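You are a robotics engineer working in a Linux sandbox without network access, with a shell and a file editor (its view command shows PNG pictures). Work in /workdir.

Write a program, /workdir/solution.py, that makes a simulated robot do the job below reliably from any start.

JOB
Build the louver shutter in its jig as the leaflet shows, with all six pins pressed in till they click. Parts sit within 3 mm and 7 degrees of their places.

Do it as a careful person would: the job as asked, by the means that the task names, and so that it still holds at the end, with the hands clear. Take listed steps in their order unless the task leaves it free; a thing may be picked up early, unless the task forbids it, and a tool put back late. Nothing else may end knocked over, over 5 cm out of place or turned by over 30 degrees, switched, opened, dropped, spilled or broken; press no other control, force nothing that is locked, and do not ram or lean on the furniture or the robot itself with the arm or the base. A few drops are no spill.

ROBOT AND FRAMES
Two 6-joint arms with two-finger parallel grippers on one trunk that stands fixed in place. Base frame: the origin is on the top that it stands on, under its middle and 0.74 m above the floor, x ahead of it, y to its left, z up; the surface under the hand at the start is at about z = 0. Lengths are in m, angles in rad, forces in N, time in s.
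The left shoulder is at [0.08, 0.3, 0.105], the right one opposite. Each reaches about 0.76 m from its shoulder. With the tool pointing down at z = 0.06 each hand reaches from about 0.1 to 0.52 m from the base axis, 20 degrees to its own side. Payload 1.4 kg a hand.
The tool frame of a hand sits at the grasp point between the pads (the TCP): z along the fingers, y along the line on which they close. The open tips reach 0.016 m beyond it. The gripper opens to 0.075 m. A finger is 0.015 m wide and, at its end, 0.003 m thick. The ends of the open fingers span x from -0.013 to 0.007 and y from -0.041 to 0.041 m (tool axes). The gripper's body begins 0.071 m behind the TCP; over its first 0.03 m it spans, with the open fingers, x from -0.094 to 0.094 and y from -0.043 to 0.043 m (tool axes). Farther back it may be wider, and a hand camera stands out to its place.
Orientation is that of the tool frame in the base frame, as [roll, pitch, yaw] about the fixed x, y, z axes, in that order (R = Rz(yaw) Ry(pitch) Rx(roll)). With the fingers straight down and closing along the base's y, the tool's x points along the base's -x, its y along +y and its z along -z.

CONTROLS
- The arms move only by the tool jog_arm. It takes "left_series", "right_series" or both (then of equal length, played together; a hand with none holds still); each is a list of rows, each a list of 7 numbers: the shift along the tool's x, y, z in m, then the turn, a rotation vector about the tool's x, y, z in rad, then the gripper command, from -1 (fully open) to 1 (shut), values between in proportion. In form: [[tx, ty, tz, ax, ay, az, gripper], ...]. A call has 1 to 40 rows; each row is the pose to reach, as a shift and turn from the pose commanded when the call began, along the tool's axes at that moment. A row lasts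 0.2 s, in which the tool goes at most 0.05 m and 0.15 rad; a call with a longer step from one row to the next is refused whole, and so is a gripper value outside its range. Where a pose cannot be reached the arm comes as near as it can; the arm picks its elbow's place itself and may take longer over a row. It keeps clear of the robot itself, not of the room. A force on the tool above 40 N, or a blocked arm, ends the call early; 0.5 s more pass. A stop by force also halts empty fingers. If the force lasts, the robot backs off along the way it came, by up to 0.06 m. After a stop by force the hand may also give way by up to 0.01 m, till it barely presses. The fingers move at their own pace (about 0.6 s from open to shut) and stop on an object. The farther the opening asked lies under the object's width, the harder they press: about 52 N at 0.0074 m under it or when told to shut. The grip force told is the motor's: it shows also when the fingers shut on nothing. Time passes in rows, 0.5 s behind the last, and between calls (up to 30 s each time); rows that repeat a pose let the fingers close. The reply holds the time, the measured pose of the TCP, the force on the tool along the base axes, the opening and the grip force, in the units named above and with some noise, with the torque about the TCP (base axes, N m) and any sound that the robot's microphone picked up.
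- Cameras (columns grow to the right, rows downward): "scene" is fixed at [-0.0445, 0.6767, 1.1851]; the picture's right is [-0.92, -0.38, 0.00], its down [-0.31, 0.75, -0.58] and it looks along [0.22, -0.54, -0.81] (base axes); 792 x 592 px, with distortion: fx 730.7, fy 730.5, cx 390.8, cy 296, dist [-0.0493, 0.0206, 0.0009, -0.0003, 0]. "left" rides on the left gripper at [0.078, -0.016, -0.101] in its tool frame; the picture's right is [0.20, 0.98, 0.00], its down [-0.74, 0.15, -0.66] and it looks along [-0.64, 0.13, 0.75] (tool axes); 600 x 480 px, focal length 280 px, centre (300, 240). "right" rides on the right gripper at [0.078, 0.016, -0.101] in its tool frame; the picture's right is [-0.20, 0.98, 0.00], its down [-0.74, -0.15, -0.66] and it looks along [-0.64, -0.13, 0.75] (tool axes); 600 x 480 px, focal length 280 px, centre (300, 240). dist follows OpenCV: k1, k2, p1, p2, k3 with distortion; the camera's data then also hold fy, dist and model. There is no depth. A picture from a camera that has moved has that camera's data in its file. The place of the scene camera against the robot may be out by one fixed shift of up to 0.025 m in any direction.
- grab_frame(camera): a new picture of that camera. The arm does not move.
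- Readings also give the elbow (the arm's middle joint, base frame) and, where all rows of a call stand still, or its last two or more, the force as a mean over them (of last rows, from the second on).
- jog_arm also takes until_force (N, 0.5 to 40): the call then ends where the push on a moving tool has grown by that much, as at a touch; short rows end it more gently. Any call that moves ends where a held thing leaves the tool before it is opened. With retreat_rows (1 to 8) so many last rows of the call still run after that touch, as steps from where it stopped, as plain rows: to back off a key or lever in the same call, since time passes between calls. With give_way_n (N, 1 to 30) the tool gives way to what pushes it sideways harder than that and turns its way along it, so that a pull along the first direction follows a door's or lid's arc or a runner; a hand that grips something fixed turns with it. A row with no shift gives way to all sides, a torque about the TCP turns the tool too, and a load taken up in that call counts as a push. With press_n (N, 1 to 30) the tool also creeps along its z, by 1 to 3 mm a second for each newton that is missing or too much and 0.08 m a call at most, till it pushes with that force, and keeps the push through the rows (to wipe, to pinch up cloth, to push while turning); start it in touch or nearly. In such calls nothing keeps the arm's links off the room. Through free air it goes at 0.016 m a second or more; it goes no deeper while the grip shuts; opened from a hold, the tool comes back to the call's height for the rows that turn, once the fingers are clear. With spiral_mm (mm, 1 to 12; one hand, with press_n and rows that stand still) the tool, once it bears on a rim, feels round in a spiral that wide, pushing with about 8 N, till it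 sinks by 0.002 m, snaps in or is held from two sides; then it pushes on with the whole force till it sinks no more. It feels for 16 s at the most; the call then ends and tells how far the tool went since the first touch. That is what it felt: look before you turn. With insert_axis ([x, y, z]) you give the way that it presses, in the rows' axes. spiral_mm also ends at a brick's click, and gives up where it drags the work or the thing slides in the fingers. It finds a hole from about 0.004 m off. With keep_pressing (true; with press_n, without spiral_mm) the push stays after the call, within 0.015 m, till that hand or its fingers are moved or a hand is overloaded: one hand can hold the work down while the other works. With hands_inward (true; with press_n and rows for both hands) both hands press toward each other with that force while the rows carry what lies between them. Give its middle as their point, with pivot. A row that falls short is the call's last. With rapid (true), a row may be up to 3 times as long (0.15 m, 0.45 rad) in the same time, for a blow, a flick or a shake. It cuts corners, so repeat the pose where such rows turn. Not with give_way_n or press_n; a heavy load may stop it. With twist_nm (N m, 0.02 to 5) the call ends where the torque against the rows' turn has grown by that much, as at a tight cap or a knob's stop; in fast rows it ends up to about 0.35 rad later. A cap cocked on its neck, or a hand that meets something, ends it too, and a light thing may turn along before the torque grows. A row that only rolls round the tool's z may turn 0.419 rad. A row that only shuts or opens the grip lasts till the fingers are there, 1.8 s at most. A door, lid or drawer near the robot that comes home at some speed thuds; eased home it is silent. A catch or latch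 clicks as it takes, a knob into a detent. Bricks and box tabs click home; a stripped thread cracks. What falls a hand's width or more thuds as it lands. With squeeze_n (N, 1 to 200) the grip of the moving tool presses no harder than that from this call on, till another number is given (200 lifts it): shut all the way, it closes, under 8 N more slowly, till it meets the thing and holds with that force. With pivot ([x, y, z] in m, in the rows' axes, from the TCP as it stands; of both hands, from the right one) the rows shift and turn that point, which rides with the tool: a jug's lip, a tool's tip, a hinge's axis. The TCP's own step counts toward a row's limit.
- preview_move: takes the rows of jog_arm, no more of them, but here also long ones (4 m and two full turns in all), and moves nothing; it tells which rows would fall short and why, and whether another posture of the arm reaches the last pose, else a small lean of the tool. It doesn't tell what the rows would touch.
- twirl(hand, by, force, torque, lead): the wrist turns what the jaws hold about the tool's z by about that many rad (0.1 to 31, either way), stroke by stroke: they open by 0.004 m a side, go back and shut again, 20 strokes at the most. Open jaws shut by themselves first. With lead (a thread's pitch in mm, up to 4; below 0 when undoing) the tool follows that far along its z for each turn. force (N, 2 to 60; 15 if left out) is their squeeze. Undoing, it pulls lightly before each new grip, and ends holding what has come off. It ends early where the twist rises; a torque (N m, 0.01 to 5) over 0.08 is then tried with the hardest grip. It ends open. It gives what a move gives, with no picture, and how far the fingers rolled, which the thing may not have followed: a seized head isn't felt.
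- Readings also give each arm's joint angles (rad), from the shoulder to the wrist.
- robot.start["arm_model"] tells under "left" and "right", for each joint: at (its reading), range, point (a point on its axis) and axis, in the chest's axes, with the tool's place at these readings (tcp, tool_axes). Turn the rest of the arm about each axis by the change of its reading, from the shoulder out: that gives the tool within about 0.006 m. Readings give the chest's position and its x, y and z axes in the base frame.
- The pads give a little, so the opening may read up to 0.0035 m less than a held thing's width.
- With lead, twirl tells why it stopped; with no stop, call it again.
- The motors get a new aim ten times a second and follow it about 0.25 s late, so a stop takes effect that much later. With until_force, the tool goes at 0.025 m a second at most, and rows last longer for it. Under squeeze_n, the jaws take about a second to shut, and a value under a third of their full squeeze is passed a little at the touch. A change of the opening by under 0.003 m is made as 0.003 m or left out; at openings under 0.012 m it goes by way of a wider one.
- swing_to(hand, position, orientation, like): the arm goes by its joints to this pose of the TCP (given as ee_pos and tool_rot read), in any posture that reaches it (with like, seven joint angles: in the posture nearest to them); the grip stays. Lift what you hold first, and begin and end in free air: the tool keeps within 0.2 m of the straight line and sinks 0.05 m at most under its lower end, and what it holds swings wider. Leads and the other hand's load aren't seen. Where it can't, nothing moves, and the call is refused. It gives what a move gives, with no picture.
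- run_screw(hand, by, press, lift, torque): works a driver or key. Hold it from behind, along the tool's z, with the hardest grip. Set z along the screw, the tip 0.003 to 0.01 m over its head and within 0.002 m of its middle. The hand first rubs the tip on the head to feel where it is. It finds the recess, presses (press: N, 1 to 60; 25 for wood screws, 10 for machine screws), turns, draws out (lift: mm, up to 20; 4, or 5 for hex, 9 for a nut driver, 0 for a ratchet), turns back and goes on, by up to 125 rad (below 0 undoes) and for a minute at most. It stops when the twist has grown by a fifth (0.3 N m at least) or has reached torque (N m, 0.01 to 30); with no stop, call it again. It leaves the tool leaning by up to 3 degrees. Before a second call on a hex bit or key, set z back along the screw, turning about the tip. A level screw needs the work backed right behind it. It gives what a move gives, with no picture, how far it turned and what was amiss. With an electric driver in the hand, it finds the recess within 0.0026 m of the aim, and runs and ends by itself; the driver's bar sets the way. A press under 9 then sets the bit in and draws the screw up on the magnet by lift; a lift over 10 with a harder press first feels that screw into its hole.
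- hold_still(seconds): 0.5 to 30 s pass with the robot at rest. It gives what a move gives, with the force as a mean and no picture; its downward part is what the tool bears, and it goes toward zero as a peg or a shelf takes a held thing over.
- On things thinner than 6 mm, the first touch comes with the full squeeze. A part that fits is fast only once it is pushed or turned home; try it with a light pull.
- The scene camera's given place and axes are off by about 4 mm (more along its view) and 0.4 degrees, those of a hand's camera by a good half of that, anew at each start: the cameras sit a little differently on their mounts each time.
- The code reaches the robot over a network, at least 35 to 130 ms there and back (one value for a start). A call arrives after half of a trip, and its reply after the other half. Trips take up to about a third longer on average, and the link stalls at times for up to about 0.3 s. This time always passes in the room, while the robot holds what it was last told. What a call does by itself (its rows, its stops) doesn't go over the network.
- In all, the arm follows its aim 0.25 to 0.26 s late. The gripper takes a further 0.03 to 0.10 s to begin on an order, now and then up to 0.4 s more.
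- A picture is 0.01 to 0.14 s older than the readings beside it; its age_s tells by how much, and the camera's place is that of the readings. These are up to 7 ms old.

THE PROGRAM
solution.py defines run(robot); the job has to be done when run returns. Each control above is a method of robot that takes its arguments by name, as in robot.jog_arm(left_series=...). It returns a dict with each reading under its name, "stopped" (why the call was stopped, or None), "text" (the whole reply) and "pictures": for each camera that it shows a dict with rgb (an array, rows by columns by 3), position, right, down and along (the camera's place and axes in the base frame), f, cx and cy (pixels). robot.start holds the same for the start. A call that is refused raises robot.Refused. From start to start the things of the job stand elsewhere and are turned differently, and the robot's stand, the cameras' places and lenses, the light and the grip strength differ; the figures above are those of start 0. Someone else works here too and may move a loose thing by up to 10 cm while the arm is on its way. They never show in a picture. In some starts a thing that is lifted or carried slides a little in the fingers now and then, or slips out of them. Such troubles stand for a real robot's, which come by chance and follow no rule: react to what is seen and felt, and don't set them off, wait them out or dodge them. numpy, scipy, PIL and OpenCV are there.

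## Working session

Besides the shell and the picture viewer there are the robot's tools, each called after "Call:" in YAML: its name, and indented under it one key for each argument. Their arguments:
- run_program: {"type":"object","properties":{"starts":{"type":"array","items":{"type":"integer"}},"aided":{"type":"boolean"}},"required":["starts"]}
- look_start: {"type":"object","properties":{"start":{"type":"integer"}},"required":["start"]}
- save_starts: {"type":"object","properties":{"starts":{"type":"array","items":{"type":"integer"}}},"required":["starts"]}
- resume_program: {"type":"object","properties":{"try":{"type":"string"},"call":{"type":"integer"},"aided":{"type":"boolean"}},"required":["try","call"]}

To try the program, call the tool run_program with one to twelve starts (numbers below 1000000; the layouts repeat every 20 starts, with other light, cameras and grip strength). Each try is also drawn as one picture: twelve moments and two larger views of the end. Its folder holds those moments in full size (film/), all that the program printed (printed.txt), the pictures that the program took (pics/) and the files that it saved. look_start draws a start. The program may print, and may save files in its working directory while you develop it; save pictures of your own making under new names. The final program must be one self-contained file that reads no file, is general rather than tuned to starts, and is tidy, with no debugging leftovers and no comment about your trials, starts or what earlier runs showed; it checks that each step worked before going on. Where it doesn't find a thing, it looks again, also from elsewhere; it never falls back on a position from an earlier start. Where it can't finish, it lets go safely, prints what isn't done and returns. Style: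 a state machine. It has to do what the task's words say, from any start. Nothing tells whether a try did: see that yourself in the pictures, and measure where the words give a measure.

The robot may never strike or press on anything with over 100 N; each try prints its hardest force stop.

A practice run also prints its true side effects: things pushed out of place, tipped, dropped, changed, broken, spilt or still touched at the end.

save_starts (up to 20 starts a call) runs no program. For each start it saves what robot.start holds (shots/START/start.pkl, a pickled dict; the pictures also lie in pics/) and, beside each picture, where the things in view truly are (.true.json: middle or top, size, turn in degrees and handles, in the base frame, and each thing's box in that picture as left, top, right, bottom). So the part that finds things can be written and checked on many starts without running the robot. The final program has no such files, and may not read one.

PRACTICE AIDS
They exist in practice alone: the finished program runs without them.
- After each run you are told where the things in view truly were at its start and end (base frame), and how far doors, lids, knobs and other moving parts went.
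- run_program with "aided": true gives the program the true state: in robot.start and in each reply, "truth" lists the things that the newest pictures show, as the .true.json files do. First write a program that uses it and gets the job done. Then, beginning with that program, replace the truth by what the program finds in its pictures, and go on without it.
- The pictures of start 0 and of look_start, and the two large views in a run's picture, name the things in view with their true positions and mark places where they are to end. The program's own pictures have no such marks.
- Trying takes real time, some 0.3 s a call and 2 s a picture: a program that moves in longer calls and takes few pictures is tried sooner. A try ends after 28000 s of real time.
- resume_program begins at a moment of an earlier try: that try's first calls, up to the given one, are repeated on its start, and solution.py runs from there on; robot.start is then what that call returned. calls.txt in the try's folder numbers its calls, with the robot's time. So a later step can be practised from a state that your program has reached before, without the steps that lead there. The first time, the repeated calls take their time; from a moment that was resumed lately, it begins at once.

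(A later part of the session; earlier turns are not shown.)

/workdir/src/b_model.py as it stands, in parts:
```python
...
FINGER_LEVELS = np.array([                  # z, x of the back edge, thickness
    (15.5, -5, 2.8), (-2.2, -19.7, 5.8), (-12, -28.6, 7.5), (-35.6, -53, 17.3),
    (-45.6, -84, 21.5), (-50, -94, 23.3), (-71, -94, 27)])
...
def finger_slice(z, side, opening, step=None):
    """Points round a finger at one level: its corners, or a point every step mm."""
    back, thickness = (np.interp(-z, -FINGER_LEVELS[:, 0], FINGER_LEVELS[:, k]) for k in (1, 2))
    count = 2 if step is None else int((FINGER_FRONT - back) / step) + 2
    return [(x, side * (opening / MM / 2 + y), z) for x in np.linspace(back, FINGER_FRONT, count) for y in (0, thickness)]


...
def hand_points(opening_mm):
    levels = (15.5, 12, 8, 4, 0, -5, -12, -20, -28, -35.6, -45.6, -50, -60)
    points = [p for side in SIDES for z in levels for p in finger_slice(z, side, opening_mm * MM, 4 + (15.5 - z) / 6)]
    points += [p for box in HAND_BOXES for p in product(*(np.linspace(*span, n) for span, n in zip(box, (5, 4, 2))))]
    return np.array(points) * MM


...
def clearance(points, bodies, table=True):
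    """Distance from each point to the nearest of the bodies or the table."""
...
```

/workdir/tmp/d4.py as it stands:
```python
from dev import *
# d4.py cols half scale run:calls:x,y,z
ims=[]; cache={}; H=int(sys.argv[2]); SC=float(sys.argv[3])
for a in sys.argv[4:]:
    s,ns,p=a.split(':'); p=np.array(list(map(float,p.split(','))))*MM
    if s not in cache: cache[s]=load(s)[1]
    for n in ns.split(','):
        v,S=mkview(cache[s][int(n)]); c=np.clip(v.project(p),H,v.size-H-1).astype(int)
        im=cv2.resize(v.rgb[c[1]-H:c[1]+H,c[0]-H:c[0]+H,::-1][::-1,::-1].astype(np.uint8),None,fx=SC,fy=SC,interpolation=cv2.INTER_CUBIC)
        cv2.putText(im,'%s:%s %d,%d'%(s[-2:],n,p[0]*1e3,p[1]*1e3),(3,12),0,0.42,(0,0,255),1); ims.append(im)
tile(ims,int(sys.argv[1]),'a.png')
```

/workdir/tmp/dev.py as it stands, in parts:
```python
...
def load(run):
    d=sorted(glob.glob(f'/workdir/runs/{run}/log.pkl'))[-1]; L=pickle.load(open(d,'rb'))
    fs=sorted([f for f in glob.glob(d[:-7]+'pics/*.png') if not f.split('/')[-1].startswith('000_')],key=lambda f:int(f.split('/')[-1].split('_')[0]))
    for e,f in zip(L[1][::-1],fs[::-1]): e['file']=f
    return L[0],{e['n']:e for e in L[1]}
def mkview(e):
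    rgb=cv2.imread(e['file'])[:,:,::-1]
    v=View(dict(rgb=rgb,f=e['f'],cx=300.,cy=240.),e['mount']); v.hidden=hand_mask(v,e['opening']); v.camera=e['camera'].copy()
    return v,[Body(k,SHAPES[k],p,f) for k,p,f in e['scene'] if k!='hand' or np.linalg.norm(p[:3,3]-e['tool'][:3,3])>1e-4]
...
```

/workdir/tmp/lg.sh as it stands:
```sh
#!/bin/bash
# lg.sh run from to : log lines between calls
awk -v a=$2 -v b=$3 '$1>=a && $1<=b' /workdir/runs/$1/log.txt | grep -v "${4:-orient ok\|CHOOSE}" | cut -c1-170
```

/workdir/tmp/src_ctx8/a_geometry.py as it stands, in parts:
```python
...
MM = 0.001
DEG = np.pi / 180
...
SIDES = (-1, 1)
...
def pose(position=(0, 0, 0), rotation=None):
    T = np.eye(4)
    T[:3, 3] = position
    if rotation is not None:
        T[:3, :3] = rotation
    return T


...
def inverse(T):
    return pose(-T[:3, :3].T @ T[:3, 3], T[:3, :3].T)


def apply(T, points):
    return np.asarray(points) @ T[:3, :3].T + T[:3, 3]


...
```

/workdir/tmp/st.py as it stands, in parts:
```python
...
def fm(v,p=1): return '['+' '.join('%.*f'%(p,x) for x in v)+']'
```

View /workdir/tmp/a.png

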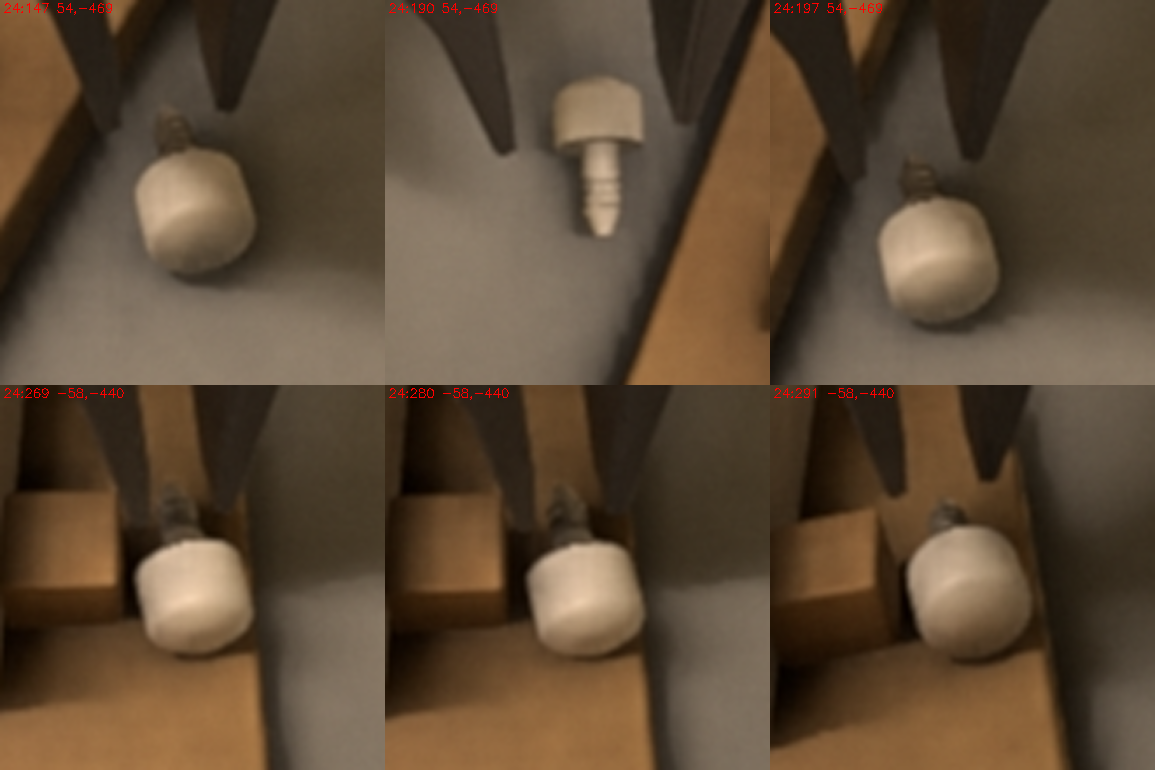

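```bash
cd /workdir/tmp; cat st.py; cat dev.py | head -60; cat ../dev/rec.py
```

```text
from dev import *
import io,zlib
class FakeRobot:
    class Refused(Exception): pass
def state(run,n=None):
    L=pickle.load(open(sorted(glob.glob(f'/workdir/runs/{run}/log.pkl'))[-1],'rb'))
    if n is None: return [(n,s['state'],s['job']) for n,s in L[2].items()]
    r=FakeRobot(); r.start=L[3]
    sh=dict(robot=r,PIN=PIN,LEAFLET=LEAFLET,WALL=WALL,RAIL=RAIL,SLAT=SLAT,STRIP=STRIP,**{c.__name__:c for c in (Shape,Body,Arm,Chain,Calibration,Grip,Job)})
    class U(pickle.Unpickler):
        def persistent_load(u,k): return r.start if k=='reply' else sh.get(k)
    b=Builder.__new__(Builder); vars(b).update(U(io.BytesIO(zlib.decompress(L[2][n]['blob']))).load()); return b
def fm(v,p=1): return '['+' '.join('%.*f'%(p,x) for x in v)+']'
import sys,glob,pickle,time
sys.path[:0]=['/workdir/src','/workdir/tmp']
for f in sorted(glob.glob('/workdir/src/[a-y]_*.py')): exec(compile(open(f).read(),f,'exec'))
np.set_printoptions(precision=3,suppress=True,linewidth=200)
def draw(view,lines,sc=2):
    im=cv2.resize(view.rgb[:,:,::-1].astype(np.uint8),None,fx=sc,fy=sc,interpolation=cv2.INTER_CUBIC)
    e=cv2.resize(cv2.morphologyEx(view.hidden.astype(np.uint8),cv2.MORPH_GRADIENT,np.ones((2,2))),None,fx=sc,fy=sc); im[e>0]=(0,200,200)
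    for m in lines:
        if m.line is None: continue
        for p,w in zip(m.line.pixels,m.weight):
            cv2.circle(im,tuple(int(v) for v in ((p+.5)*sc-.5)*8),8,(0,255,0) if w>0.15 else (0,0,255),-1,cv2.LINE_AA,3)
    return im[::-1,::-1].copy()
def tile(ims,cols,out):
    ims=list(ims)
    while len(ims)%cols: ims.append(np.zeros_like(ims[0]))
    cv2.imwrite(out,np.vstack([np.hstack(ims[i:i+cols]) for i in range(0,len(ims),cols)]))
SHAPES=dict(pin=PIN,hand=hand_shape(15),wall=WALL,jig=jig_shape(),frame=frame_shape(),leaflet=LEAFLET,rail=RAIL,slat=SLAT,strip=STRIP)
def load(run):
    d=sorted(glob.glob(f'/workdir/runs/{run}/log.pkl'))[-1]; L=pickle.load(open(d,'rb'))
    fs=sorted([f for f in glob.glob(d[:-7]+'pics/*.png') if not f.split('/')[-1].startswith('000_')],key=lambda f:int(f.split('/')[-1].split('_')[0]))
    for e,f in zip(L[1][::-1],fs[::-1]): e['file']=f
    return L[0],{e['n']:e for e in L[1]}
def mkview(e):
    rgb=cv2.imread(e['file'])[:,:,::-1]
    v=View(dict(rgb=rgb,f=e['f'],cx=300.,cy=240.),e['mount']); v.hidden=hand_mask(v,e['opening']); v.camera=e['camera'].copy()
    return v,[Body(k,SHAPES[k],p,f) for k,p,f in e['scene'] if k!='hand' or np.linalg.norm(p[:3,3]-e['tool'][:3,3])>1e-4]
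def overlay(e,sc=1.5,kinds=None):
    v,S=mkview(e); B=[b for b in S if len(b.shape.edges) and (kinds is None or b.kind in kinds)]
    w=copy(v); w.hidden=v.hidden&False; ms=[]
    if B:
        line=outline_of(v,B,S)
        if len(line.points): ms=[Match(line=line,weight=edge_peaks(v,line,1)[0].max(1))]
    im=draw(v,ms,sc)
    for b in S:
        if b.kind=='pin' and w.shows(v.project(b.pose[:3,3])) and (b.pose[:3,3]-v.eye)@v.camera[:3,2]>0.02:
            for p in silhouette_of(w,b,[]).pixels[::2]: cv2.circle(im,tuple(int(x) for x in ((v.size-1-p+.5)*sc-.5)*8),5,(255,0,255),-1,cv2.LINE_AA,3)
    cv2.putText(im,'%s %s'%(e['tag'],e['n']),(5,18),0,0.6,(0,255,255),2); return im
def md(g): return np.asarray(g) * np.r_[[1e3] * 3, [1 / DEG] * 3]

# ---- development recorder
import pickle, time, sys, traceback
np.set_printoptions(precision=2, suppress=True, linewidth=200)
LOG, VIEWS, SAVES, OUT, last_view = [], [], {}, open('log.txt', 'w'), [None]
BEGUN, CAP_SECONDS = time.time(), 4300
def md(g): return np.asarray(g) * np.r_[[1e3] * 3, [1 / DEG] * 3]
def fm(v, p=1): return '[' + ' '.join('%.*f' % (p, x) for x in v) + ']'
def note(*a): print(REC.n, *a, file=OUT, flush=True)
class Rec:
    def __init__(self, robot):
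        self.r, self.start, self.n, self.Refused, self.t = robot, robot.start, 0, robot.Refused, 0
    def __getattr__(self, name):
        def call(**kw):
            self.n += 1
            if time.time() - BEGUN > CAP_SECONDS or self.n > 1800: raise RuntimeError('development cap reached')
            out = getattr(self.r, name)(**kw)
            if name != 'grab_frame':
                self.t = out['t']
                LOG.append(('call', self.n, name, kw, {k: v for k, v in out.items() if k != 'pictures'}))
                extra = [l for l in out['text'].split('\n') if l and not l.startswith(('t:', 'left_', 'right_', 'chest', 'left joints', 'right joints'))]
                if extra: note('   TEXT', extra)
            elif out.get('truth'):
                LOG.append(('pic', self.n, kw['camera'], out.get('truth')))
            return out
        return call
def callers(): return '<'.join(f.name for f in traceback.extract_stack()[::-1] if not f.name.startswith('w_') and f.name not in ('callers', 'look', 'snap', 'look_at_frame'))[:28].split('<run')[0]
def record(arm, view):
    VIEWS[-1].update(camera=view.camera.copy(), tool=arm.tool, opening=arm.opening, mount=arm.mount, scene=[(b.kind, b.pose.copy(), b.fixed) for b in arm.scene], hands=[b.shape.boxes[0, :, 1] for b in arm.scene if b.kind == 'hand'])
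def patch():
    global refine, locate_body, locate_camera, sight
    sight0 = sight
    def w_sight(arm, part, loose):
        old = part.pose; sight0(arm, part, loose); record(arm, last_view[0])
        if part.kind == 'pin': note('      pin at', fm(part.pose[:3, 3] / MM), fm(part.pose[:3, 2], 2), fm(md(gap(old, part.pose))))
    sight = w_sight
    snap, orient, creep, refine0, lb, lc = Arm.snap, Arm.orient, Arm.creep, refine, locate_body, locate_camera
    last = {'m': Match()}
    def w_snap(arm):
        view = last_view[0] = snap(arm); VIEWS.append(dict(tag=callers(), n=REC.n, h=arm.side, f=view.focal)); record(arm, view); return view
    def w_lb(*a, **k): last['m'] = lb(*a, **k); last.setdefault('all', []).append(last['m']); return last['m']
    def w_lc(*a, **k): last['m'] = lc(*a, **k); return last['m']
    def w_orient(arm, view, *a):
        old = arm.tool; ok = orient(arm, view, *a); record(arm, view); m = last['m']
        note('  ', arm.side[0], VIEWS[-1]['tag'], 'orient', 'ok' if ok else 'FAILED', m.count, '%.2f' % m.share, fm(md(gap(old, arm.tool)))); return ok
    def w_refine(arm, view, body, *a, **k):
        old = body.pose; last['all'] = []; ok = refine0(arm, view, body, *a, **k); record(arm, view); g = gap(old, body.pose)
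        if body is arm.held or body.kind == 'pin' and body.pose[2, 3] > 0.08: R = arm.tool[:3, :3]; g = np.r_[g[:3] @ R, g[3:] @ R]
        if body.kind != 'frame' or not ok: note('     ', body.kind, 'held' if body is arm.held else 'at ' + fm(body.pose[:3, 3] / MM), 'ok' if ok else 'FAILED', ' / '.join('%d %.2f %.0f' % (m.count, m.share, m.merit) for m in last['all']), fm(md(g)))
        return ok
    def w_creep(arm, *goals, **k):
        ok = creep(arm, *goals, **k); note('  ', arm.side[0], callers(), 'miss', fm(md(gap(goals[-1], arm.tool))), 'F', fm(arm.reply[arm.side + '_wrist_force']), arm.opening); return ok
    Arm.snap, Arm.orient, Arm.creep, refine, locate_body, locate_camera = w_snap, w_orient, w_creep, w_refine, w_lb, w_lc
import io
def shared(): return dict(robot=REC, PIN=PIN, LEAFLET=LEAFLET, WALL=WALL, RAIL=RAIL, SLAT=SLAT, STRIP=STRIP, **{c.__name__: c for c in (Shape, Body, Arm, Chain, Calibration, Grip, Job)})
def freeze(b, state):
    names = {id(v): k for k, v in shared().items()}
    class P(pickle.Pickler):
        def persistent_id(s, o): return names.get(id(o), 'reply' if isinstance(o, dict) and 'left_ee_pos' in o else 'view' if isinstance(o, View) else None)
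    f = io.BytesIO(); P(f).dump({k: v for k, v in vars(b).items() if k not in STATES + ['trouble', 'faults']})
    import zlib
    return dict(state=state, job=b.job.name if b.job else None, blob=zlib.compress(f.getvalue()))
def thaw(b, s):
    import zlib
    class U(pickle.Unpickler):
        def persistent_load(u, k): return REC.r.start if k == 'reply' else shared().get(k)
    vars(b).update(U(io.BytesIO(zlib.decompress(s['blob']))).load())
    for x in [b] + b.scene + b.lost: x.views = []
RESUME = None
def tweak(b): pass
def run(robot):
    global REC
    REC = Rec(robot); patch()
    if RESUME: REC.start = RESUME['start']; REC.n = RESUME['n']
    b = Builder(REC); tweak(b)
    def wrap(name, f):
        def w_state():
            note('%s t=%.0f cpu=%.0f' % (name.upper(), REC.t, time.process_time()), b.job.name if b.job else '', b.trouble if name == 'recover' else '')
            if name in ('choose', 'route', 'search', 'press', 'make_room'): SAVES[REC.n] = freeze(b, name)
            if name == 'fetch': note('  plan', b.plan[1].side, b.plan[2].spot, '%.2f' % b.plan[2].cost, fm(b.plan[0].pose[:3, 3] / MM), fm(b.plan[2].on(b.plan[0].pose)[:3, 2], 2))
            if name == 'hand_over': note('  plan', b.plan[0].spot, '%.2f' % b.plan[0].cost, fm(b.plan[1][:3, 3] / MM), fm(b.plan[0].on(b.plan[1])[:3, 2], 2))
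            if name == 'judge': note('  OFF', b.job.name, fm(md(gap(np.eye(4), inverse(b.seat) @ b.job.part.pose))), fm(np.array(misfit(b.job.part, b.seat)) / MM))
            if name == 'recover' and not isinstance(b.trouble, Trouble): note(''.join(traceback.format_exception(b.trouble)))
            known = list(b.scene)
            nxt = f()
            if name == 'search':
                if VIEWS: record([a for a in b.arms if a.side == VIEWS[-1]['h']][0], last_view[0])
                for x in b.scene:
                    if x not in known and not any(y.kind == x.kind and np.linalg.norm(gap(x.pose, y.pose)[:3]) < 0.004 for y in known): note('  FOUND', x.kind, fm(x.pose[:3, 3] / MM), fm(turn_of(x.pose[:3, :3]) / DEG, 0), 'doubt %.1f' % x.doubt)
            return nxt
        return w_state
    for name in STATES:
        if hasattr(b, name): setattr(b, name, wrap(name, getattr(b, name)))
    try:
        if RESUME: thaw(b, RESUME['save'])
        b.run(getattr(b, RESUME['save']['state'] if RESUME else 'find_jig'))
    except Exception:
        note(traceback.format_exc()); raise
    finally:
        pickle.dump((LOG, VIEWS, SAVES, REC.start), open('log.pkl', 'wb'))
STATES = 'find_jig calibrate choose search fetch route hand_over fit check judge recover finish press put_down give_up make_room'.split()
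```

```bash
cd /workdir/tmp; export OMP_NUM_THREADS=1; cat > r1.py <<'E'
from st import *
run=sys.argv[1]
log,V=load(run)
for n in map(int,sys.argv[2:]):
    e=V[n]; v,S=mkview(e)
    S=[b for b in S if b.kind not in('hand',)]
    pin=min((b for b in S if b.kind=='pin'),key=lambda b:np.linalg.norm(b.pose[:3,3]-e['tool'][:3,3]))
    rest=[b for b in S if b is not pin]
    T=e['tool']; op=e['opening']
    print(n,'tool in pin',fm((inverse(pin.pose)@T)[:3,3]/MM),'opening',op)
    pts=np.array([p for side in SIDES for z in np.arange(-10,15.6,0.5) for p in finger_slice(z,side,op,0.5)])*MM
    for d in (0,3,5,7,9,11,13):
        P=apply(T@pose(d*MM*Z),pts); c=clearance(P,rest,False); c2=clearance(apply(T@pose(d*MM*Z),hand_points(round(op/MM))),rest,False)
        L=apply(inverse(pin.pose),P); r=np.hypot(L[:,0],L[:,1]); ch=np.hypot(np.maximum(r-7.5*MM,0),np.maximum(-L[:,2],0))
        print('  ',d,'fine %.1f'%(c.min()/MM),fm(pts[c.argmin()]/MM),'coarse %.1f'%(c2.min()/MM),'head %.1f'%(ch.min()/MM))
    for c in log:
        if c[0]=='call' and n<c[1]<=n+3: print('   ',c[1],c[4]['right_opening'],c[4]['right_wrist_force'],c[4]['stopped'])
E
python3 r1.py 025_start24 147 269 280 291 158; grep -n "do not have" ../runs/025_start30/log.txt; ./lg.sh 025_start30 0 400 | grep -B8 "do not have"
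```

```text
147 tool in pin [24.0 1.0 -10.1] opening 0.0137
   0 fine 5.5 [-5.0 9.6 15.5] coarse 5.4 head 6.1
   3 fine 2.8 [-5.0 9.6 15.5] coarse 2.7 head 6.1
   5 fine 1.5 [-5.4 9.7 15.0] coarse 1.4 head 6.1
   7 fine 0.6 [-6.7 10.0 13.5] coarse 1.2 head 6.1
   9 fine -0.3 [-7.5 10.2 12.5] coarse 0.2 head 6.1
   11 fine -0.9 [-8.3 10.3 11.5] coarse -0.8 head 6.1
   13 fine -1.6 [-9.2 10.5 10.5] coarse -1.0 head 6.1
    148 0.0137 [0.8, -0.7, 17.9] None
    149 0.0 [-2.7, 2.6, 10.3] None
    150 0.014 [-1.4, 1.0, 7.9] None
269 tool in pin [24.9 0.4 -10.2] opening 0.009
   0 fine 4.5 [-2.6 7.3 15.5] coarse 4.5 head 4.3
   3 fine 1.6 [-2.6 7.3 15.5] coarse 1.6 head 3.2
   5 fine 0.5 [-2.4 7.4 15.0] coarse 0.6 head 3.2
   7 fine 0.1 [-2.7 7.7 13.0] coarse 0.7 head 3.2
   9 fine -0.1 [-2.4 8.0 11.5] coarse 0.3 head 3.1
   11 fine -0.4 [-2.0 8.3 9.5] coarse 0.3 head 3.2
   13 fine -0.6 [-1.9 8.6 8.0] coarse -0.6 head 3.2
    270 0.009 [3.5, 0.7, 27.2] None
    271 0.0 [3.1, 4.6, 25.7] None
    272 0.0101 [1.7, 1.2, 24.4] None
280 tool in pin [24.2 0.6 -10.6] opening 0.0101
   0 fine 3.8 [-2.6 7.8 15.5] coarse 3.8 head 4.2
   3 fine 1.0 [-2.6 7.8 15.5] coarse 1.1 head 3.3
   5 fine 0.5 [-2.3 8.1 14.0] coarse 0.8 head 3.3
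   7 fine 0.2 [-2.5 8.4 12.5] coarse 0.5 head 3.3
   9 fine -0.1 [-2.3 8.7 10.5] coarse 0.5 head 3.3
   11 fine -0.3 [-1.9 9.0 9.0] coarse 0.2 head 3.2
   13 fine -0.6 [-1.8 9.3 7.0] coarse -0.5 head 3.2
    281 0.0101 [2.3, 0.8, 24.1] None
    282 0.0 [2.7, 2.4, 24.8] None
    283 0.0101 [2.1, 1.6, 23.6] None
291 tool in pin [24.6 -3.9 -9.3] opening 0.0101
   0 fine 4.9 [7.0 7.8 15.5] coarse 4.9 head 8.2
   3 fine 2.3 [7.0 7.8 15.5] coarse 2.3 head 8.2
   5 fine 1.1 [5.1 7.8 15.5] coarse 1.2 head 8.2
   7 fine 0.7 [4.5 8.0 14.5] coarse 0.9 head 8.2
   9 fine 0.3 [5.6 7.8 15.5] coarse 0.5 head 8.2
   11 fine -0.1 [6.5 7.8 15.5] coarse 0.0 head 8.2
   13 fine -0.4 [7.0 8.0 14.5] coarse -0.2 head 8.2
    292 0.0101 [2.2, -2.3, -1.0] None
    293 0.0043 [1.6, -0.8, 0.1] None
    294 0.0043 [0.3, 0.4, -2.1] None
158 tool in pin [25.0 -0.2 -16.6] opening 0.014
   0 fine 4.6 [0.3 -9.8 15.5] coarse 4.6 head 9.3
   3 fine 3.0 [-5.0 -9.8 15.5] coarse 3.0 head 7.0
   5 fine 2.5 [-5.8 -10.0 14.5] coarse 2.7 head 5.7
   7 fine 2.0 [-7.1 -10.2 13.0] coarse 2.3 head 4.5
   9 fine 1.4 [-8.3 -10.5 11.5] coarse 1.5 head 3.3
   11 fine 0.9 [-9.6 -10.7 10.0] coarse 1.4 head 2.1
   13 fine 0.4 [-10.8 -11.0 8.5] coarse 0.8 head 1.0
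    159 0.014 [-0.7, -1.0, -0.6] None
    160 0.0047 [0.4, 0.1, 0.0] None
    161 0.0047 [1.5, 0.4, -2.3] None
297:260 RECOVER t=716 cpu=127 pin 6 the fingers do not have the pin as planned
308:272 RECOVER t=756 cpu=139 pin 6 the fingers do not have the pin as planned
249    r roll_aside<make_room miss [-2.8 0.5 1.4 0.3 0.6 -0.2] F [-1.1 1.0 5.1] 0.0
252       pin at [-0.2 -462.4 7.4] [-0.94 -0.34 0.02] [-1.0 0.2 -0.0 -0.3 1.0 -5.3]
252 FETCH t=693 cpu=122 pin 6 
252   plan right shank 1.20 [-0.2 -462.4 7.4] [-0.02 -0.01 -1.00]
254       pin at [0.5 -462.2 7.4] [-0.93 -0.36 0.02] [0.7 0.3 -0.0 -0.1 0.2 1.0]
255    r settle<pick_up<pick_up<fetch miss [0.1 0.0 -0.2 0.1 -0.0 -0.1] F [0.4 -0.6 1.0] 0.0099
256       pin at [0.2 -462.2 7.5] [-0.93 -0.35 0.02] [-0.3 -0.0 0.1 0.2 -0.4 -0.0]
257    r pick_up<pick_up<fetch miss [-1.9 0.6 7.4 0.2 0.4 -0.3] F [1.7 2.4 24.2] 0.0101
260 RECOVER t=716 cpu=127 pin 6 the fingers do not have the pin as planned
263 FETCH t=720 cpu=127 pin 6 
263   plan right head 0.09 [0.2 -462.2 7.5] [0.15 0.06 -0.99]
265       pin at [0.7 -461.6 7.6] [-0.93 -0.36 -0.02] [0.5 0.6 0.1 0.8 -1.7 0.1]
266    r settle<pick_up<pick_up<fetch miss [-1.2 -1.3 -1.6 0.1 0.5 -0.2] F [-1.3 1.6 0.6] 0.023
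267    r settle<pick_up<pick_up<fetch miss [0.3 -0.1 0.1 -0.1 0.1 0.0] F [-0.6 -0.1 -0.8] 0.023
268       pin at [0.3 -462.3 7.6] [-0.94 -0.35 -0.02] [-0.3 -0.7 -0.0 0.0 -0.3 -0.2]
269    r pick_up<pick_up<fetch miss [-2.1 3.9 5.0 1.2 -0.1 0.4] F [-10.4 -5.5 24.7] 0.023
272 RECOVER t=756 cpu=139 pin 6 the fingers do not have the pin as planned
```

```bash
cd /workdir/tmp; export OMP_NUM_THREADS=1; cat > r2.py <<'E'
from st import *
for a in sys.argv[1:]:
  run,ns=a.split(':')
  log,V=load(run)
  for n in map(int,ns.split(',')):
    e=V[n]; R=e['tool'][:3,:3]
    print(run,n,'tool',fm(e['tool'][:3,3]/MM),fm(R[:,0],2),fm(R[:,1],2))
    for c in log:
        if c[0]=='call' and n-1<=c[1]<=n+4:
            r=c[4]; F=np.array(r['right_wrist_force']); M=np.array(r['right_wrist_torque'])
            print('   ',c[1],r['right_opening'],r['right_grasp_force'],'pos',fm(np.array(r['right_ee_pos'])/MM),'F',fm(F@R),'M',fm(M@R,2),r['stopped'],r.get('heard'))
E
python3 r2.py 025_start24:147,269,280 025_start30:256,268
```

```text
025_start24 147 tool [63.0 -463.2 31.6] [-0.84 -0.52 -0.16] [-0.53 0.85 0.00]
    146 0.0137 0.0 pos [345.2 -418.7 31.6] F [0.1 0.7 0.7] M [0.01 -0.00 -0.03] None None
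    148 0.0137 0.0 pos [343.4 -417.1 25.1] F [-3.2 -0.9 -17.6] M [-0.16 -0.14 0.01] None None
    149 0.0 39.3 pos [342.5 -417.3 22.2] F [-0.8 3.7 -10.3] M [-0.03 -0.06 0.07] None None
    150 0.014 0.1 pos [344.7 -418.9 21.6] F [-0.6 1.6 -7.9] M [-0.06 -0.04 0.02] None None
    151 0.014 0.1 pos [346.8 -418.7 53.9] F [-0.4 0.3 1.9] M [0.01 0.02 -0.01] None None
025_start24 269 tool [-48.3 -438.1 44.3] [-0.99 -0.17 0.01] [-0.17 0.99 -0.00]
    268 0.009 0.1 pos [234.6 -392.3 45.5] F [-0.6 -0.1 -0.9] M [0.01 -0.01 -0.04] None None
    270 0.009 0.2 pos [231.4 -391.1 39.3] F [-3.3 0.0 -27.2] M [-0.18 -0.21 0.06] None None
    271 0.0 39.2 pos [230.2 -386.8 38.8] F [-3.6 3.9 -25.7] M [0.00 -0.25 -0.03] None None
    272 0.0101 0.3 pos [231.4 -391.6 38.8] F [-1.7 0.8 -24.4] M [-0.12 -0.23 0.02] None None
    273 0.0101 0.0 pos [233.8 -391.6 71.5] F [0.3 0.4 2.1] M [0.00 -0.01 0.00] None None
025_start24 280 tool [-47.8 -438.7 43.6] [-0.99 -0.16 0.02] [-0.16 0.99 -0.00]
    279 0.0101 0.0 pos [235.3 -392.7 44.8] F [0.5 0.4 0.0] M [-0.01 0.04 0.02] None None
    281 0.0101 0.4 pos [232.0 -391.8 38.7] F [-1.9 0.4 -24.1] M [-0.13 -0.23 0.01] None None
    282 0.0 39.0 pos [230.8 -386.4 39.4] F [-2.5 1.9 -24.9] M [-0.09 -0.19 -0.01] None None
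    283 0.0101 0.8 pos [231.8 -392.0 38.9] F [-1.8 1.2 -23.6] M [-0.13 -0.23 -0.03] None None
    284 0.0101 0.0 pos [234.7 -392.3 72.0] F [0.8 0.5 1.6] M [0.02 -0.05 0.00] None None
025_start30 256 tool [10.8 -458.0 30.5] [-0.93 -0.35 0.02] [-0.35 0.94 0.00]
    255 0.0099 0.0 pos [292.4 -417.9 33.4] F [-0.1 -0.7 -1.0] M [-0.01 0.04 -0.00] None None
    257 0.0101 0.4 pos [289.6 -417.6 28.2] F [-1.9 1.7 -24.2] M [-0.23 -0.28 0.03] None None
    258 0.0 42.2 pos [286.5 -412.9 27.3] F [-2.7 1.0 -24.5] M [-0.22 -0.27 0.02] None None
    259 0.0101 0.6 pos [288.3 -416.9 27.6] F [-2.4 1.8 -23.4] M [-0.25 -0.24 0.05] None None
    260 0.0099 0.1 pos [290.4 -417.1 60.7] F [-1.2 0.2 2.3] M [0.04 -0.01 -0.01] None None
025_start30 268 tool [-9.3 -465.7 31.9] [0.92 0.35 0.19] [0.36 -0.93 -0.00]
    267 0.023 0.1 pos [269.6 -423.3 30.0] F [-0.7 -0.1 0.7] M [0.01 -0.03 0.01] None None
    269 0.023 0.1 pos [266.7 -419.7 21.5] F [-6.8 1.4 -26.5] M [0.46 -0.06 -0.12] None None
    270 0.0111 57.6 pos [269.1 -422.1 21.0] F [-3.7 -0.7 -20.0] M [0.09 -0.06 0.01] None None
    271 0.023 0.1 pos [269.8 -424.0 18.1] F [-1.2 1.0 -2.7] M [0.06 0.03 -0.01] None None
    272 0.023 0.0 pos [270.4 -425.5 52.2] F [0.7 0.0 1.5] M [-0.03 0.04 0.02] None None
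```

```bash
cd /workdir/tmp; export OMP_NUM_THREADS=1; cat > r3.py <<'E'
from st import *
import re
def pts(op,back):
    out=[]
    for side in SIDES:
        for z in np.arange(-10,15.6,0.5):
            b,t=(np.interp(-z,-FINGER_LEVELS[:,0],FINGER_LEVELS[:,k]) for k in (1,2)); b=min(b,back)
            out+=[(x,side*(op/MM/2+y),z) for x in np.arange(b,7.1,0.5) for y in (0,t)]
    return np.array(out)*MM
for run in sorted(glob.glob('/workdir/runs/02[2-5]_*')):
    run=run.split('/')[-1]
    try: log,V=load(run)
    except Exception as e: continue
    calls={c[1]:c for c in log if c[0]=='call'}
    for l in open(f'/workdir/runs/{run}/log.txt'):
        m=re.match(r'(\d+) +(\w) pick_up<pick_up<fetch miss \[(.*?)\] F \[(.*?)\] (\S+)',l)
        if not m or float(m[5])>0.0245: continue
        n=int(m[1])
        if n-1 not in V: continue
        e=V[n-1]; v,S=mkview(e); T=e['tool']
        pins=[b for b in S if b.kind=='pin']
        if not pins: continue
        pin=min(pins,key=lambda b:np.linalg.norm(b.pose[:3,3]-T[:3,3]))
        if np.linalg.norm(pin.pose[:3,3]-T[:3,3])>0.05: continue
        rest=[b for b in S if b is not pin and b.kind!='hand']
        F=np.array(list(map(float,m[4].split()))); miss=list(map(float,m[3].split()))
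        res=[min(clearance(apply(T@pose(d*MM*Z),pts(e['opening'],bk)),rest).min() for d in (9,13))/MM for bk in (-5,-8,-13)]
        if min(res)<1.5 or F[2]>6:
            print(run,n,'op %.0f'%(e['opening']/MM),'pitch %.0f'%(np.arcsin(T[2,0])/DEG),'room',fm(res),'missz %.1f Fz %.1f'%(miss[2],F[2]))
E
python3 r3.py
```

```text
022_start0 138 op 15 pitch 22 room [3.1 2.0 0.1] missz 0.0 Fz 0.5
022_start0 171 op 22 pitch -19 room [1.5 1.5 -0.3] missz 1.4 Fz 0.3
022_start0 264 op 14 pitch 2 room [1.5 1.4 1.3] missz 0.3 Fz -0.3
022_start0 312 op 23 pitch 3 room [1.6 1.4 1.1] missz 0.8 Fz -0.2
022_start1 164 op 14 pitch -7 room [-1.2 -1.2 -1.9] missz 6.4 Fz 22.9
022_start1 301 op 23 pitch 17 room [3.8 2.9 1.4] missz 0.2 Fz -1.5
022_start1 468 op 23 pitch -18 room [-3.3 -3.3 -3.3] missz 2.8 Fz 2.1
022_start1 479 op 23 pitch -16 room [-3.2 -3.2 -3.2] missz 2.4 Fz 6.6
022_start5 227 op 22 pitch 5 room [0.6 0.4 -0.0] missz 0.6 Fz 1.2
022_start6 85 op 14 pitch -7 room [1.3 1.3 1.3] missz 1.5 Fz 0.8
022_start6 117 op 14 pitch 1 room [0.9 0.9 0.7] missz -1.1 Fz -0.5
022_start7 297 op 14 pitch 3 room [1.6 1.4 1.1] missz 1.1 Fz 0.2
022_start7 414 op 22 pitch 19 room [2.7 1.7 0.2] missz -0.4 Fz 0.2
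022_start9 118 op 15 pitch 3 room [1.2 1.0 0.8] missz 0.5 Fz -1.3
022_start9 150 op 23 pitch 0 room [-1.3 -1.3 -1.3] missz 1.2 Fz 1.4
022_start9 249 op 23 pitch 11 room [1.4 1.4 0.8] missz -0.0 Fz -0.3
022_start9 320 op 14 pitch 23 room [1.4 0.2 -1.8] missz 0.6 Fz 0.4
022_start9 437 op 23 pitch -9 room [0.9 0.9 0.9] missz 0.2 Fz -0.8
023_start20 517 op 22 pitch 1 room [1.4 1.4 1.3] missz 0.0 Fz -0.1
023_start20 564 op 22 pitch 21 room [3.4 2.3 0.5] missz -0.2 Fz -1.0
023_start20 598 op 24 pitch -19 room [0.1 0.1 -1.8] missz 0.4 Fz -1.1
023_start21 357 op 21 pitch 1 room [1.3 1.2 1.1] missz -0.0 Fz 0.0
023_start21 463 op 24 pitch 20 room [0.6 0.6 0.4] missz 0.1 Fz -0.4
023_start21 509 op 22 pitch -19 room [-0.6 -0.6 -0.5] missz 0.8 Fz -1.0
023_start23 557 op 23 pitch 9 room [-2.8 -3.3 -4.1] missz 3.1 Fz 10.7
023_start24 355 op 21 pitch 20 room [2.2 1.1 -0.6] missz 0.1 Fz -1.9
023_start24 386 op 14 pitch -9 room [-0.6 -0.6 -2.3] missz -0.3 Fz -0.3
023_start24 475 op 14 pitch -19 room [0.0 0.0 -0.3] missz -0.3 Fz 0.4
023_start24 513 op 10 pitch 1 room [-0.3 -0.3 -0.3] missz 0.3 Fz 0.3
023_start24 552 op 19 pitch -19 room [-2.1 -2.1 -2.3] missz 10.6 Fz 21.6
023_start24 565 op 19 pitch 11 room [-3.1 -3.1 -3.1] missz 11.4 Fz 21.4
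023_start28 463 op 24 pitch -19 room [1.4 1.4 1.4] missz 0.1 Fz 0.2
023_start28 540 op 20 pitch 11 room [1.2 0.6 -0.3] missz -0.1 Fz 0.0
023_start30 384 op 21 pitch 2 room [1.6 1.5 1.4] missz 0.7 Fz -0.8
023_start30 507 op 13 pitch 1 room [-0.2 -0.2 -0.3] missz 0.1 Fz 0.9
023_start30 546 op 21 pitch 1 room [0.0 0.0 -1.5] missz -0.2 Fz 3.6
023_start34 641 op 22 pitch 20 room [2.8 1.8 0.0] missz 0.8 Fz 0.7
023_start34 735 op 10 pitch -20 room [0.5 0.5 -0.4] missz 0.4 Fz -0.7
023_start38 477 op 22 pitch 10 room [1.9 1.9 1.2] missz 0.1 Fz 0.0
023_start38 533 op 22 pitch 1 room [0.9 0.8 0.7] missz 1.3 Fz 0.4
025_start21 179 op 24 pitch 1 room [1.5 1.5 1.4] missz -0.3 Fz -0.8
025_start21 254 op 14 pitch -9 room [-1.1 -1.1 -1.7] missz 5.9 Fz 20.7
025_start24 148 op 14 pitch -9 room [-1.6 -1.6 -3.5] missz 6.0 Fz 17.9
025_start24 159 op 14 pitch -19 room [0.4 0.4 0.1] missz -0.2 Fz -0.6
025_start24 217 op 24 pitch 20 room [1.8 0.8 -0.9] missz 0.4 Fz -0.3
025_start24 270 op 9 pitch 1 room [-0.6 -0.6 -0.6] missz 6.5 Fz 27.2
025_start24 281 op 10 pitch 1 room [-0.6 -0.6 -0.6] missz 5.9 Fz 24.1
025_start24 292 op 10 pitch -19 room [-0.4 -0.4 -0.4] missz 0.5 Fz -1.0
025_start27 187 op 23 pitch 11 room [1.7 1.2 0.3] missz 1.3 Fz 0.8
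025_start30 184 op 22 pitch -19 room [-2.5 -3.3 -3.3] missz -2.8 Fz -0.4
025_start30 218 op 14 pitch 1 room [0.4 0.4 0.4] missz -0.3 Fz -1.0
025_start30 257 op 10 pitch 1 room [-3.0 -3.0 -3.7] missz 7.4 Fz 24.2
025_start30 269 op 23 pitch 11 room [-1.4 -1.4 -1.5] missz 5.0 Fz 24.7
025_start30 280 op 10 pitch -20 room [-3.4 -3.7 -3.7] missz -0.4 Fz 1.0
```

```bash
cd /workdir/tmp; cat p4.py; cat ed.py; ./lg.sh 025_start30 240 320 | head -70; ./lg.sh 025_start21 0 400 | grep -B12 -A3 "RECOVER" | head -90
```

```text
from st import *
rg=np.random.default_rng(1)
for run in sys.argv[1:]:
    n=[k for k,s,j in state('022_start'+run) if s=='search' and j.startswith('pin')][0]
    b=state('022_start'+run,n); b.scene[:]=[x for x in b.scene if x.kind not in('slat','rail','pin')]
    for a in b.arms: a.failures=[]
    print('start',run,fm(b.arms[1].model.base[:3,3]/MM)); out=[]; t=time.time(); spots={}
    while len(out)<250:
        p=rg.uniform((-.11,-.5),(.275,-.2)); z=support(p[None],b.scene)[0]
        if z>0.013: continue
        G=list(pin_poses(np.r_[p,z+.0075])); k=rg.integers(24) if rg.random()<.85 else rg.integers(36,49); P=Body('pin',PIN,G[k])
        if clearance(apply(P.pose,PIN.points),b.scene,False).min()<-0.3*MM: continue
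        plan=None
        for lee in range(4):
            P.leeway=lee*MM; plan=plan_pick(b.arms,[P],PIN_SEATS[0])
            if plan: break
        out.append(lee if plan else 9)
        if plan: key=(plan[1].side[0],plan[2].spot); spots[key]=spots.get(key,0)+1
        if lee>1 or not plan: print('  ',fm(p/MM,0),'z%.0f'%(z/MM),'h%.0f r%.0f'%(np.degrees(np.arctan2(-P.pose[1,2],-P.pose[0,2])),np.degrees(np.arcsin(-P.pose[2,2]))),'leeway',out[-1],'reach',len(pick_grips(b.arms[1],P)),plan and plan[2].spot,flush=True)
    print(np.bincount(out),spots,'%.0fs'%(time.time()-t))
def sub(path, old, new, count=1):
    path='/workdir/'+path
    s=open(path).read(); assert old in s, (path, old); open(path,'w').write(s.replace(old,new,count))
240    l click<pin<fit<fit miss [-1.1 1.1 3.8 0.2 -0.0 -0.1] F [-0.7 1.4 11.6] 0.0134
241    TEXT ['heard: snap']
241    l click<pin<fit<fit miss [-0.7 1.1 2.9 0.2 0.1 -0.1] F [-1.4 2.1 7.4] 0.0134
244 CHECK t=668 cpu=116 pin 5 
244 MAKE_ROOM t=668 cpu=118 pin 6 
244 MAKE_ROOM t=668 cpu=119 pin 6 
248    r settle<roll_aside<make_room< miss [0.5 -0.7 -0.4 -0.1 -0.1 0.1] F [0.5 -0.1 -0.7] 0.0
249    r roll_aside<make_room miss [-2.8 0.5 1.4 0.3 0.6 -0.2] F [-1.1 1.0 5.1] 0.0
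252       pin at [-0.2 -462.4 7.4] [-0.94 -0.34 0.02] [-1.0 0.2 -0.0 -0.3 1.0 -5.3]
252 FETCH t=693 cpu=122 pin 6 
252   plan right shank 1.20 [-0.2 -462.4 7.4] [-0.02 -0.01 -1.00]
254       pin at [0.5 -462.2 7.4] [-0.93 -0.36 0.02] [0.7 0.3 -0.0 -0.1 0.2 1.0]
255    r settle<pick_up<pick_up<fetch miss [0.1 0.0 -0.2 0.1 -0.0 -0.1] F [0.4 -0.6 1.0] 0.0099
256       pin at [0.2 -462.2 7.5] [-0.93 -0.35 0.02] [-0.3 -0.0 0.1 0.2 -0.4 -0.0]
257    r pick_up<pick_up<fetch miss [-1.9 0.6 7.4 0.2 0.4 -0.3] F [1.7 2.4 24.2] 0.0101
260 RECOVER t=716 cpu=127 pin 6 the fingers do not have the pin as planned
263 FETCH t=720 cpu=127 pin 6 
263   plan right head 0.09 [0.2 -462.2 7.5] [0.15 0.06 -0.99]
265       pin at [0.7 -461.6 7.6] [-0.93 -0.36 -0.02] [0.5 0.6 0.1 0.8 -1.7 0.1]
266    r settle<pick_up<pick_up<fetch miss [-1.2 -1.3 -1.6 0.1 0.5 -0.2] F [-1.3 1.6 0.6] 0.023
267    r settle<pick_up<pick_up<fetch miss [0.3 -0.1 0.1 -0.1 0.1 0.0] F [-0.6 -0.1 -0.8] 0.023
268       pin at [0.3 -462.3 7.6] [-0.94 -0.35 -0.02] [-0.3 -0.7 -0.0 0.0 -0.3 -0.2]
269    r pick_up<pick_up<fetch miss [-2.1 3.9 5.0 1.2 -0.1 0.4] F [-10.4 -5.5 24.7] 0.023
272 RECOVER t=756 cpu=139 pin 6 the fingers do not have the pin as planned
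275 FETCH t=760 cpu=140 pin 6 
275   plan right shank 1.65 [0.3 -462.3 7.6] [0.34 0.13 -0.93]
277       pin at [0.7 -461.8 7.5] [-0.93 -0.36 0.01] [0.3 0.5 -0.1 -0.6 1.4 0.5]
278    r settle<pick_up<pick_up<fetch miss [-0.2 0.3 0.4 0.2 -0.1 0.1] F [-2.4 1.4 -1.7] 0.0099
279       pin at [0.6 -461.9 7.7] [-0.93 -0.36 0.00] [-0.1 -0.1 0.1 0.2 -0.0 -0.3]
280    r pick_up<pick_up<fetch miss [0.2 -2.2 -0.4 -0.4 -0.1 -0.1] F [0.0 0.2 1.0] 0.0099
283       pin held ok 54 0.96 42 / 54 0.96 46 [0.2 0.0 -0.4 -0.0 0.8 -0.0]
283 ROUTE t=792 cpu=151 pin 6 
283 HAND_OVER t=792 cpu=151 pin 6 
283   plan end 0.82 [32.7 -95.0 98.2] [0.65 -0.58 -0.49]
285       pin held ok 50 0.89 35 / 48 0.86 39 [-0.0 0.1 -0.0 -0.0 0.3 -0.0]
287       pin at [32.3 -96.6 97.4] ok 41 0.80 22 / 40 0.80 23 [0.7 1.0 -0.9 0.0 -0.1 -0.0]
288    l settle<hand_over<hand_over<r miss [-0.3 0.3 -0.2 0.1 -0.0 0.1] F [-0.7 3.7 -0.7] 0.0225
289       pin at [33.0 -95.1 97.1] ok 54 0.86 40 / 54 0.87 42 [1.6 0.5 -0.2 -0.0 -0.0 0.0]
290    l hand_over<hand_over miss [-0.3 -0.5 1.3 -0.0 -0.1 0.0] F [-0.8 0.9 1.1] 0.0225
294 ROUTE t=821 cpu=152 pin 6 
295 FIT t=825 cpu=152 pin 6 
297       pin held ok 51 0.98 44 / 50 0.96 44 [0.4 -0.0 -0.2 -0.0 -0.9 0.0]
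298    l settle<approach<pin<fit<fit< miss [-0.6 0.8 -1.0 -0.0 0.1 -0.1] F [2.3 -2.4 1.4] 0.0133
299    l settle<approach<pin<fit<fit< miss [0.8 -0.9 -0.2 -0.1 -0.1 -0.0] F [-1.0 0.5 -1.4] 0.0133
300    l settle<approach<pin<fit<fit< miss [0.2 -0.1 0.4 -0.1 -0.1 -0.0] F [0.4 -0.5 -1.1] 0.0133
301       pin held ok 49 0.94 40 / 49 0.94 41 [0.1 -0.1 0.0 -0.0 -0.2 0.0]
301       strip at [83.5 -1.3 44.5] ok 159 0.99 156 / 157 0.99 167 [-0.3 0.4 0.1 0.1 -0.1 -0.1]
302    l push<pin<fit<fit miss [-1.2 1.2 0.7 0.0 0.2 -0.1] F [-3.0 1.2 1.5] 0.0133
303    l click<pin<fit<fit miss [-1.2 1.4 3.6 0.0 0.1 -0.1] F [-4.2 3.5 6.0] 0.0133
304    l click<pin<fit<fit miss [-1.1 0.8 5.1 -0.2 -0.1 -0.0] F [-3.4 3.3 11.4] 0.0133
305    TEXT ['heard: snap']
305    l click<pin<fit<fit miss [-0.9 0.6 4.3 -0.2 -0.0 -0.1] F [-5.6 5.4 8.1] 0.0133
308 CHECK t=860 cpu=153 pin 6 
308 FINISH t=860 cpu=153 pin 6 
251       pin at [-32.3 -464.8 7.4] [-0.97 -0.25 0.02] [-0.5 0.8 0.2 -0.1 0.4 0.2]
252    r settle<pick_up<pick_up<fetch miss [-0.3 0.6 -0.0 -0.0 0.1 -0.2] F [-0.5 0.0 -0.3] 0.0144
253       pin at [-32.2 -464.9 7.4] [-0.97 -0.24 0.02] [0.1 -0.1 0.0 -0.1 0.2 -0.8]
254    r pick_up<pick_up<fetch miss [-2.4 0.8 5.9 0.3 0.3 -0.4] F [-0.5 0.4 20.7] 0.0144
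257       pin held ok 46 0.88 29 / 53 1.00 49 [0.4 0.2 0.7 -0.0 8.8 -0.0]
257 ROUTE t=701 cpu=103 pin 6 
257 HAND_OVER t=701 cpu=104 pin 6 
257   plan end 0.37 [-43.4 -65.5 101.9] [0.34 -0.65 -0.68]
259       pin held ok 52 0.98 48 / 53 1.00 50 [0.2 -0.0 -0.1 0.0 0.1 0.0]
261       pin at [-42.7 -66.0 100.6] ok 47 0.92 36 / 49 0.96 39 [1.9 -0.2 0.1 -0.0 -0.1 0.0]
262    TEXT ['stopped in row 16 (right hand): the held thing left the tool; the commanded pose is now the measured one']
263    l settle<hand_over<hand_over<r miss [-0.5 0.2 -0.3 0.0 0.1 0.0] F [-0.4 -0.7 -0.3] 0.0224
264 RECOVER t=722 cpu=105 pin 6 the arm was stopped
266 RECOVER t=724 cpu=105 pin 6 a pin is not where it was
268 SEARCH t=727 cpu=105 pin 6 
272   FOUND pin [-52.1 -78.0 19.4] [-69 -70 -69] doubt 0.0
272 FETCH t=744 cpu=107 pin 6 
```

```bash
cd /workdir/tmp; export OMP_NUM_THREADS=1; ./lg.sh 025_start24 318 345; python3 r2.py 025_start30:247 025_start24:322; rm -f a.png; python3 d4.py 2 70 3 025_start30:247,252:0,-462,7.6 025_start24:322,327:217,-318,19.6
```

```text
319 CHECK t=851 cpu=164 pin 5 
319 MAKE_ROOM t=851 cpu=167 pin 6 
323    r settle<roll_aside<make_room< miss [-0.4 -0.1 0.4 -0.2 0.1 0.3] F [-4.0 -0.1 -0.5] 0.0
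324    r roll_aside<make_room miss [1.4 1.1 2.9 0.3 -0.8 0.2] F [5.6 1.3 7.6] 0.0
327       pin at [223.9 -313.9 19.5] [0.54 -0.84 -0.00] [1.9 1.0 0.0 0.2 0.2 2.7]
327 FETCH t=877 cpu=168 pin 6 
327   plan right head 0.17 [223.9 -313.9 19.5] [0.18 -0.29 -0.94]
329       pin at [224.2 -313.5 19.5] [0.54 -0.84 -0.02] [0.3 0.4 -0.0 0.7 0.4 0.1]
330    r settle<pick_up<pick_up<fetch miss [-0.3 0.5 0.0 -0.0 0.0 0.2] F [-3.5 -1.1 -1.0] 0.023
331       pin at [224.1 -313.6 19.4] [0.54 -0.84 -0.03] [-0.1 -0.1 -0.0 0.6 0.3 -0.4]
332    r pick_up<pick_up<fetch miss [-0.5 -0.1 0.2 -0.1 -0.1 0.3] F [-2.3 -0.4 -0.5] 0.023
335       pin held ok 48 0.91 33 / 48 0.91 35 [-1.0 0.1 -0.8 -0.0 -0.2 -0.0]
335 ROUTE t=902 cpu=179 pin 6 
335 HAND_OVER t=902 cpu=183 pin 6 
335   plan shank 0.40 [0.4 -53.0 102.6] [0.44 -0.26 -0.86]
337       pin held ok 49 0.92 42 / 50 0.94 44 [0.0 0.1 0.1 -0.0 0.0 -0.0]
339       pin at [1.9 -53.2 101.7] ok 49 0.98 37 / 47 0.98 42 [0.3 -1.5 0.4 -0.3 -0.2 0.2]
340    l settle<hand_over<hand_over<r miss [0.1 0.0 -0.2 -0.0 -0.0 0.1] F [0.0 1.1 0.1] 0.0216
341       pin at [2.1 -52.7 101.1] ok 48 0.91 31 / 49 0.94 37 [0.4 -0.4 0.5 -0.1 -0.1 0.1]
342    l hand_over<hand_over miss [-0.8 0.6 -0.5 0.2 0.3 0.1] F [0.3 -2.7 0.9] 0.0216
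025_start30 247 tool [-6.1 -457.9 56.5] [-0.87 0.49 0.00] [0.49 0.87 0.01]
    246 0.0 39.0 pos [272.8 -417.7 57.0] F [0.6 0.9 -1.4] M [-0.05 0.05 -0.03] None None
    248 0.0 39.8 pos [274.6 -419.4 34.9] F [-0.5 0.1 0.7] M [0.01 -0.03 -0.01] None None
    249 0.0 38.9 pos [277.1 -430.8 30.2] F [1.5 0.4 -5.1] M [-0.03 -0.01 0.01] None None
    250 0.0 39.6 pos [278.3 -431.8 67.7] F [-1.1 -0.2 2.6] M [0.02 -0.06 0.01] None None
    251 0.04 0.0 pos [277.5 -431.0 68.5] F [-1.7 -0.3 1.3] M [-0.02 -0.02 0.02] None None
025_start24 322 tool [215.0 -322.7 68.7] [-0.98 -0.01 -0.20] [-0.01 1.00 0.01]
    321 0.0 34.1 pos [498.7 -276.2 67.3] F [5.4 -1.3 0.5] M [0.00 0.03 -0.04] None None
    323 0.0 34.2 pos [500.5 -276.9 45.9] F [4.0 -0.1 -0.3] M [-0.00 0.01 -0.01] None None
    324 0.0 34.5 pos [514.4 -268.7 41.9] F [-7.0 1.3 -6.3] M [0.01 0.03 -0.03] None None
    325 0.0 34.8 pos [516.6 -268.1 83.2] F [6.7 0.0 0.4] M [-0.03 -0.01 -0.00] None None
    326 0.04 0.0 pos [515.3 -268.5 83.6] F [5.4 0.5 0.2] M [0.04 -0.06 0.01] None None
```

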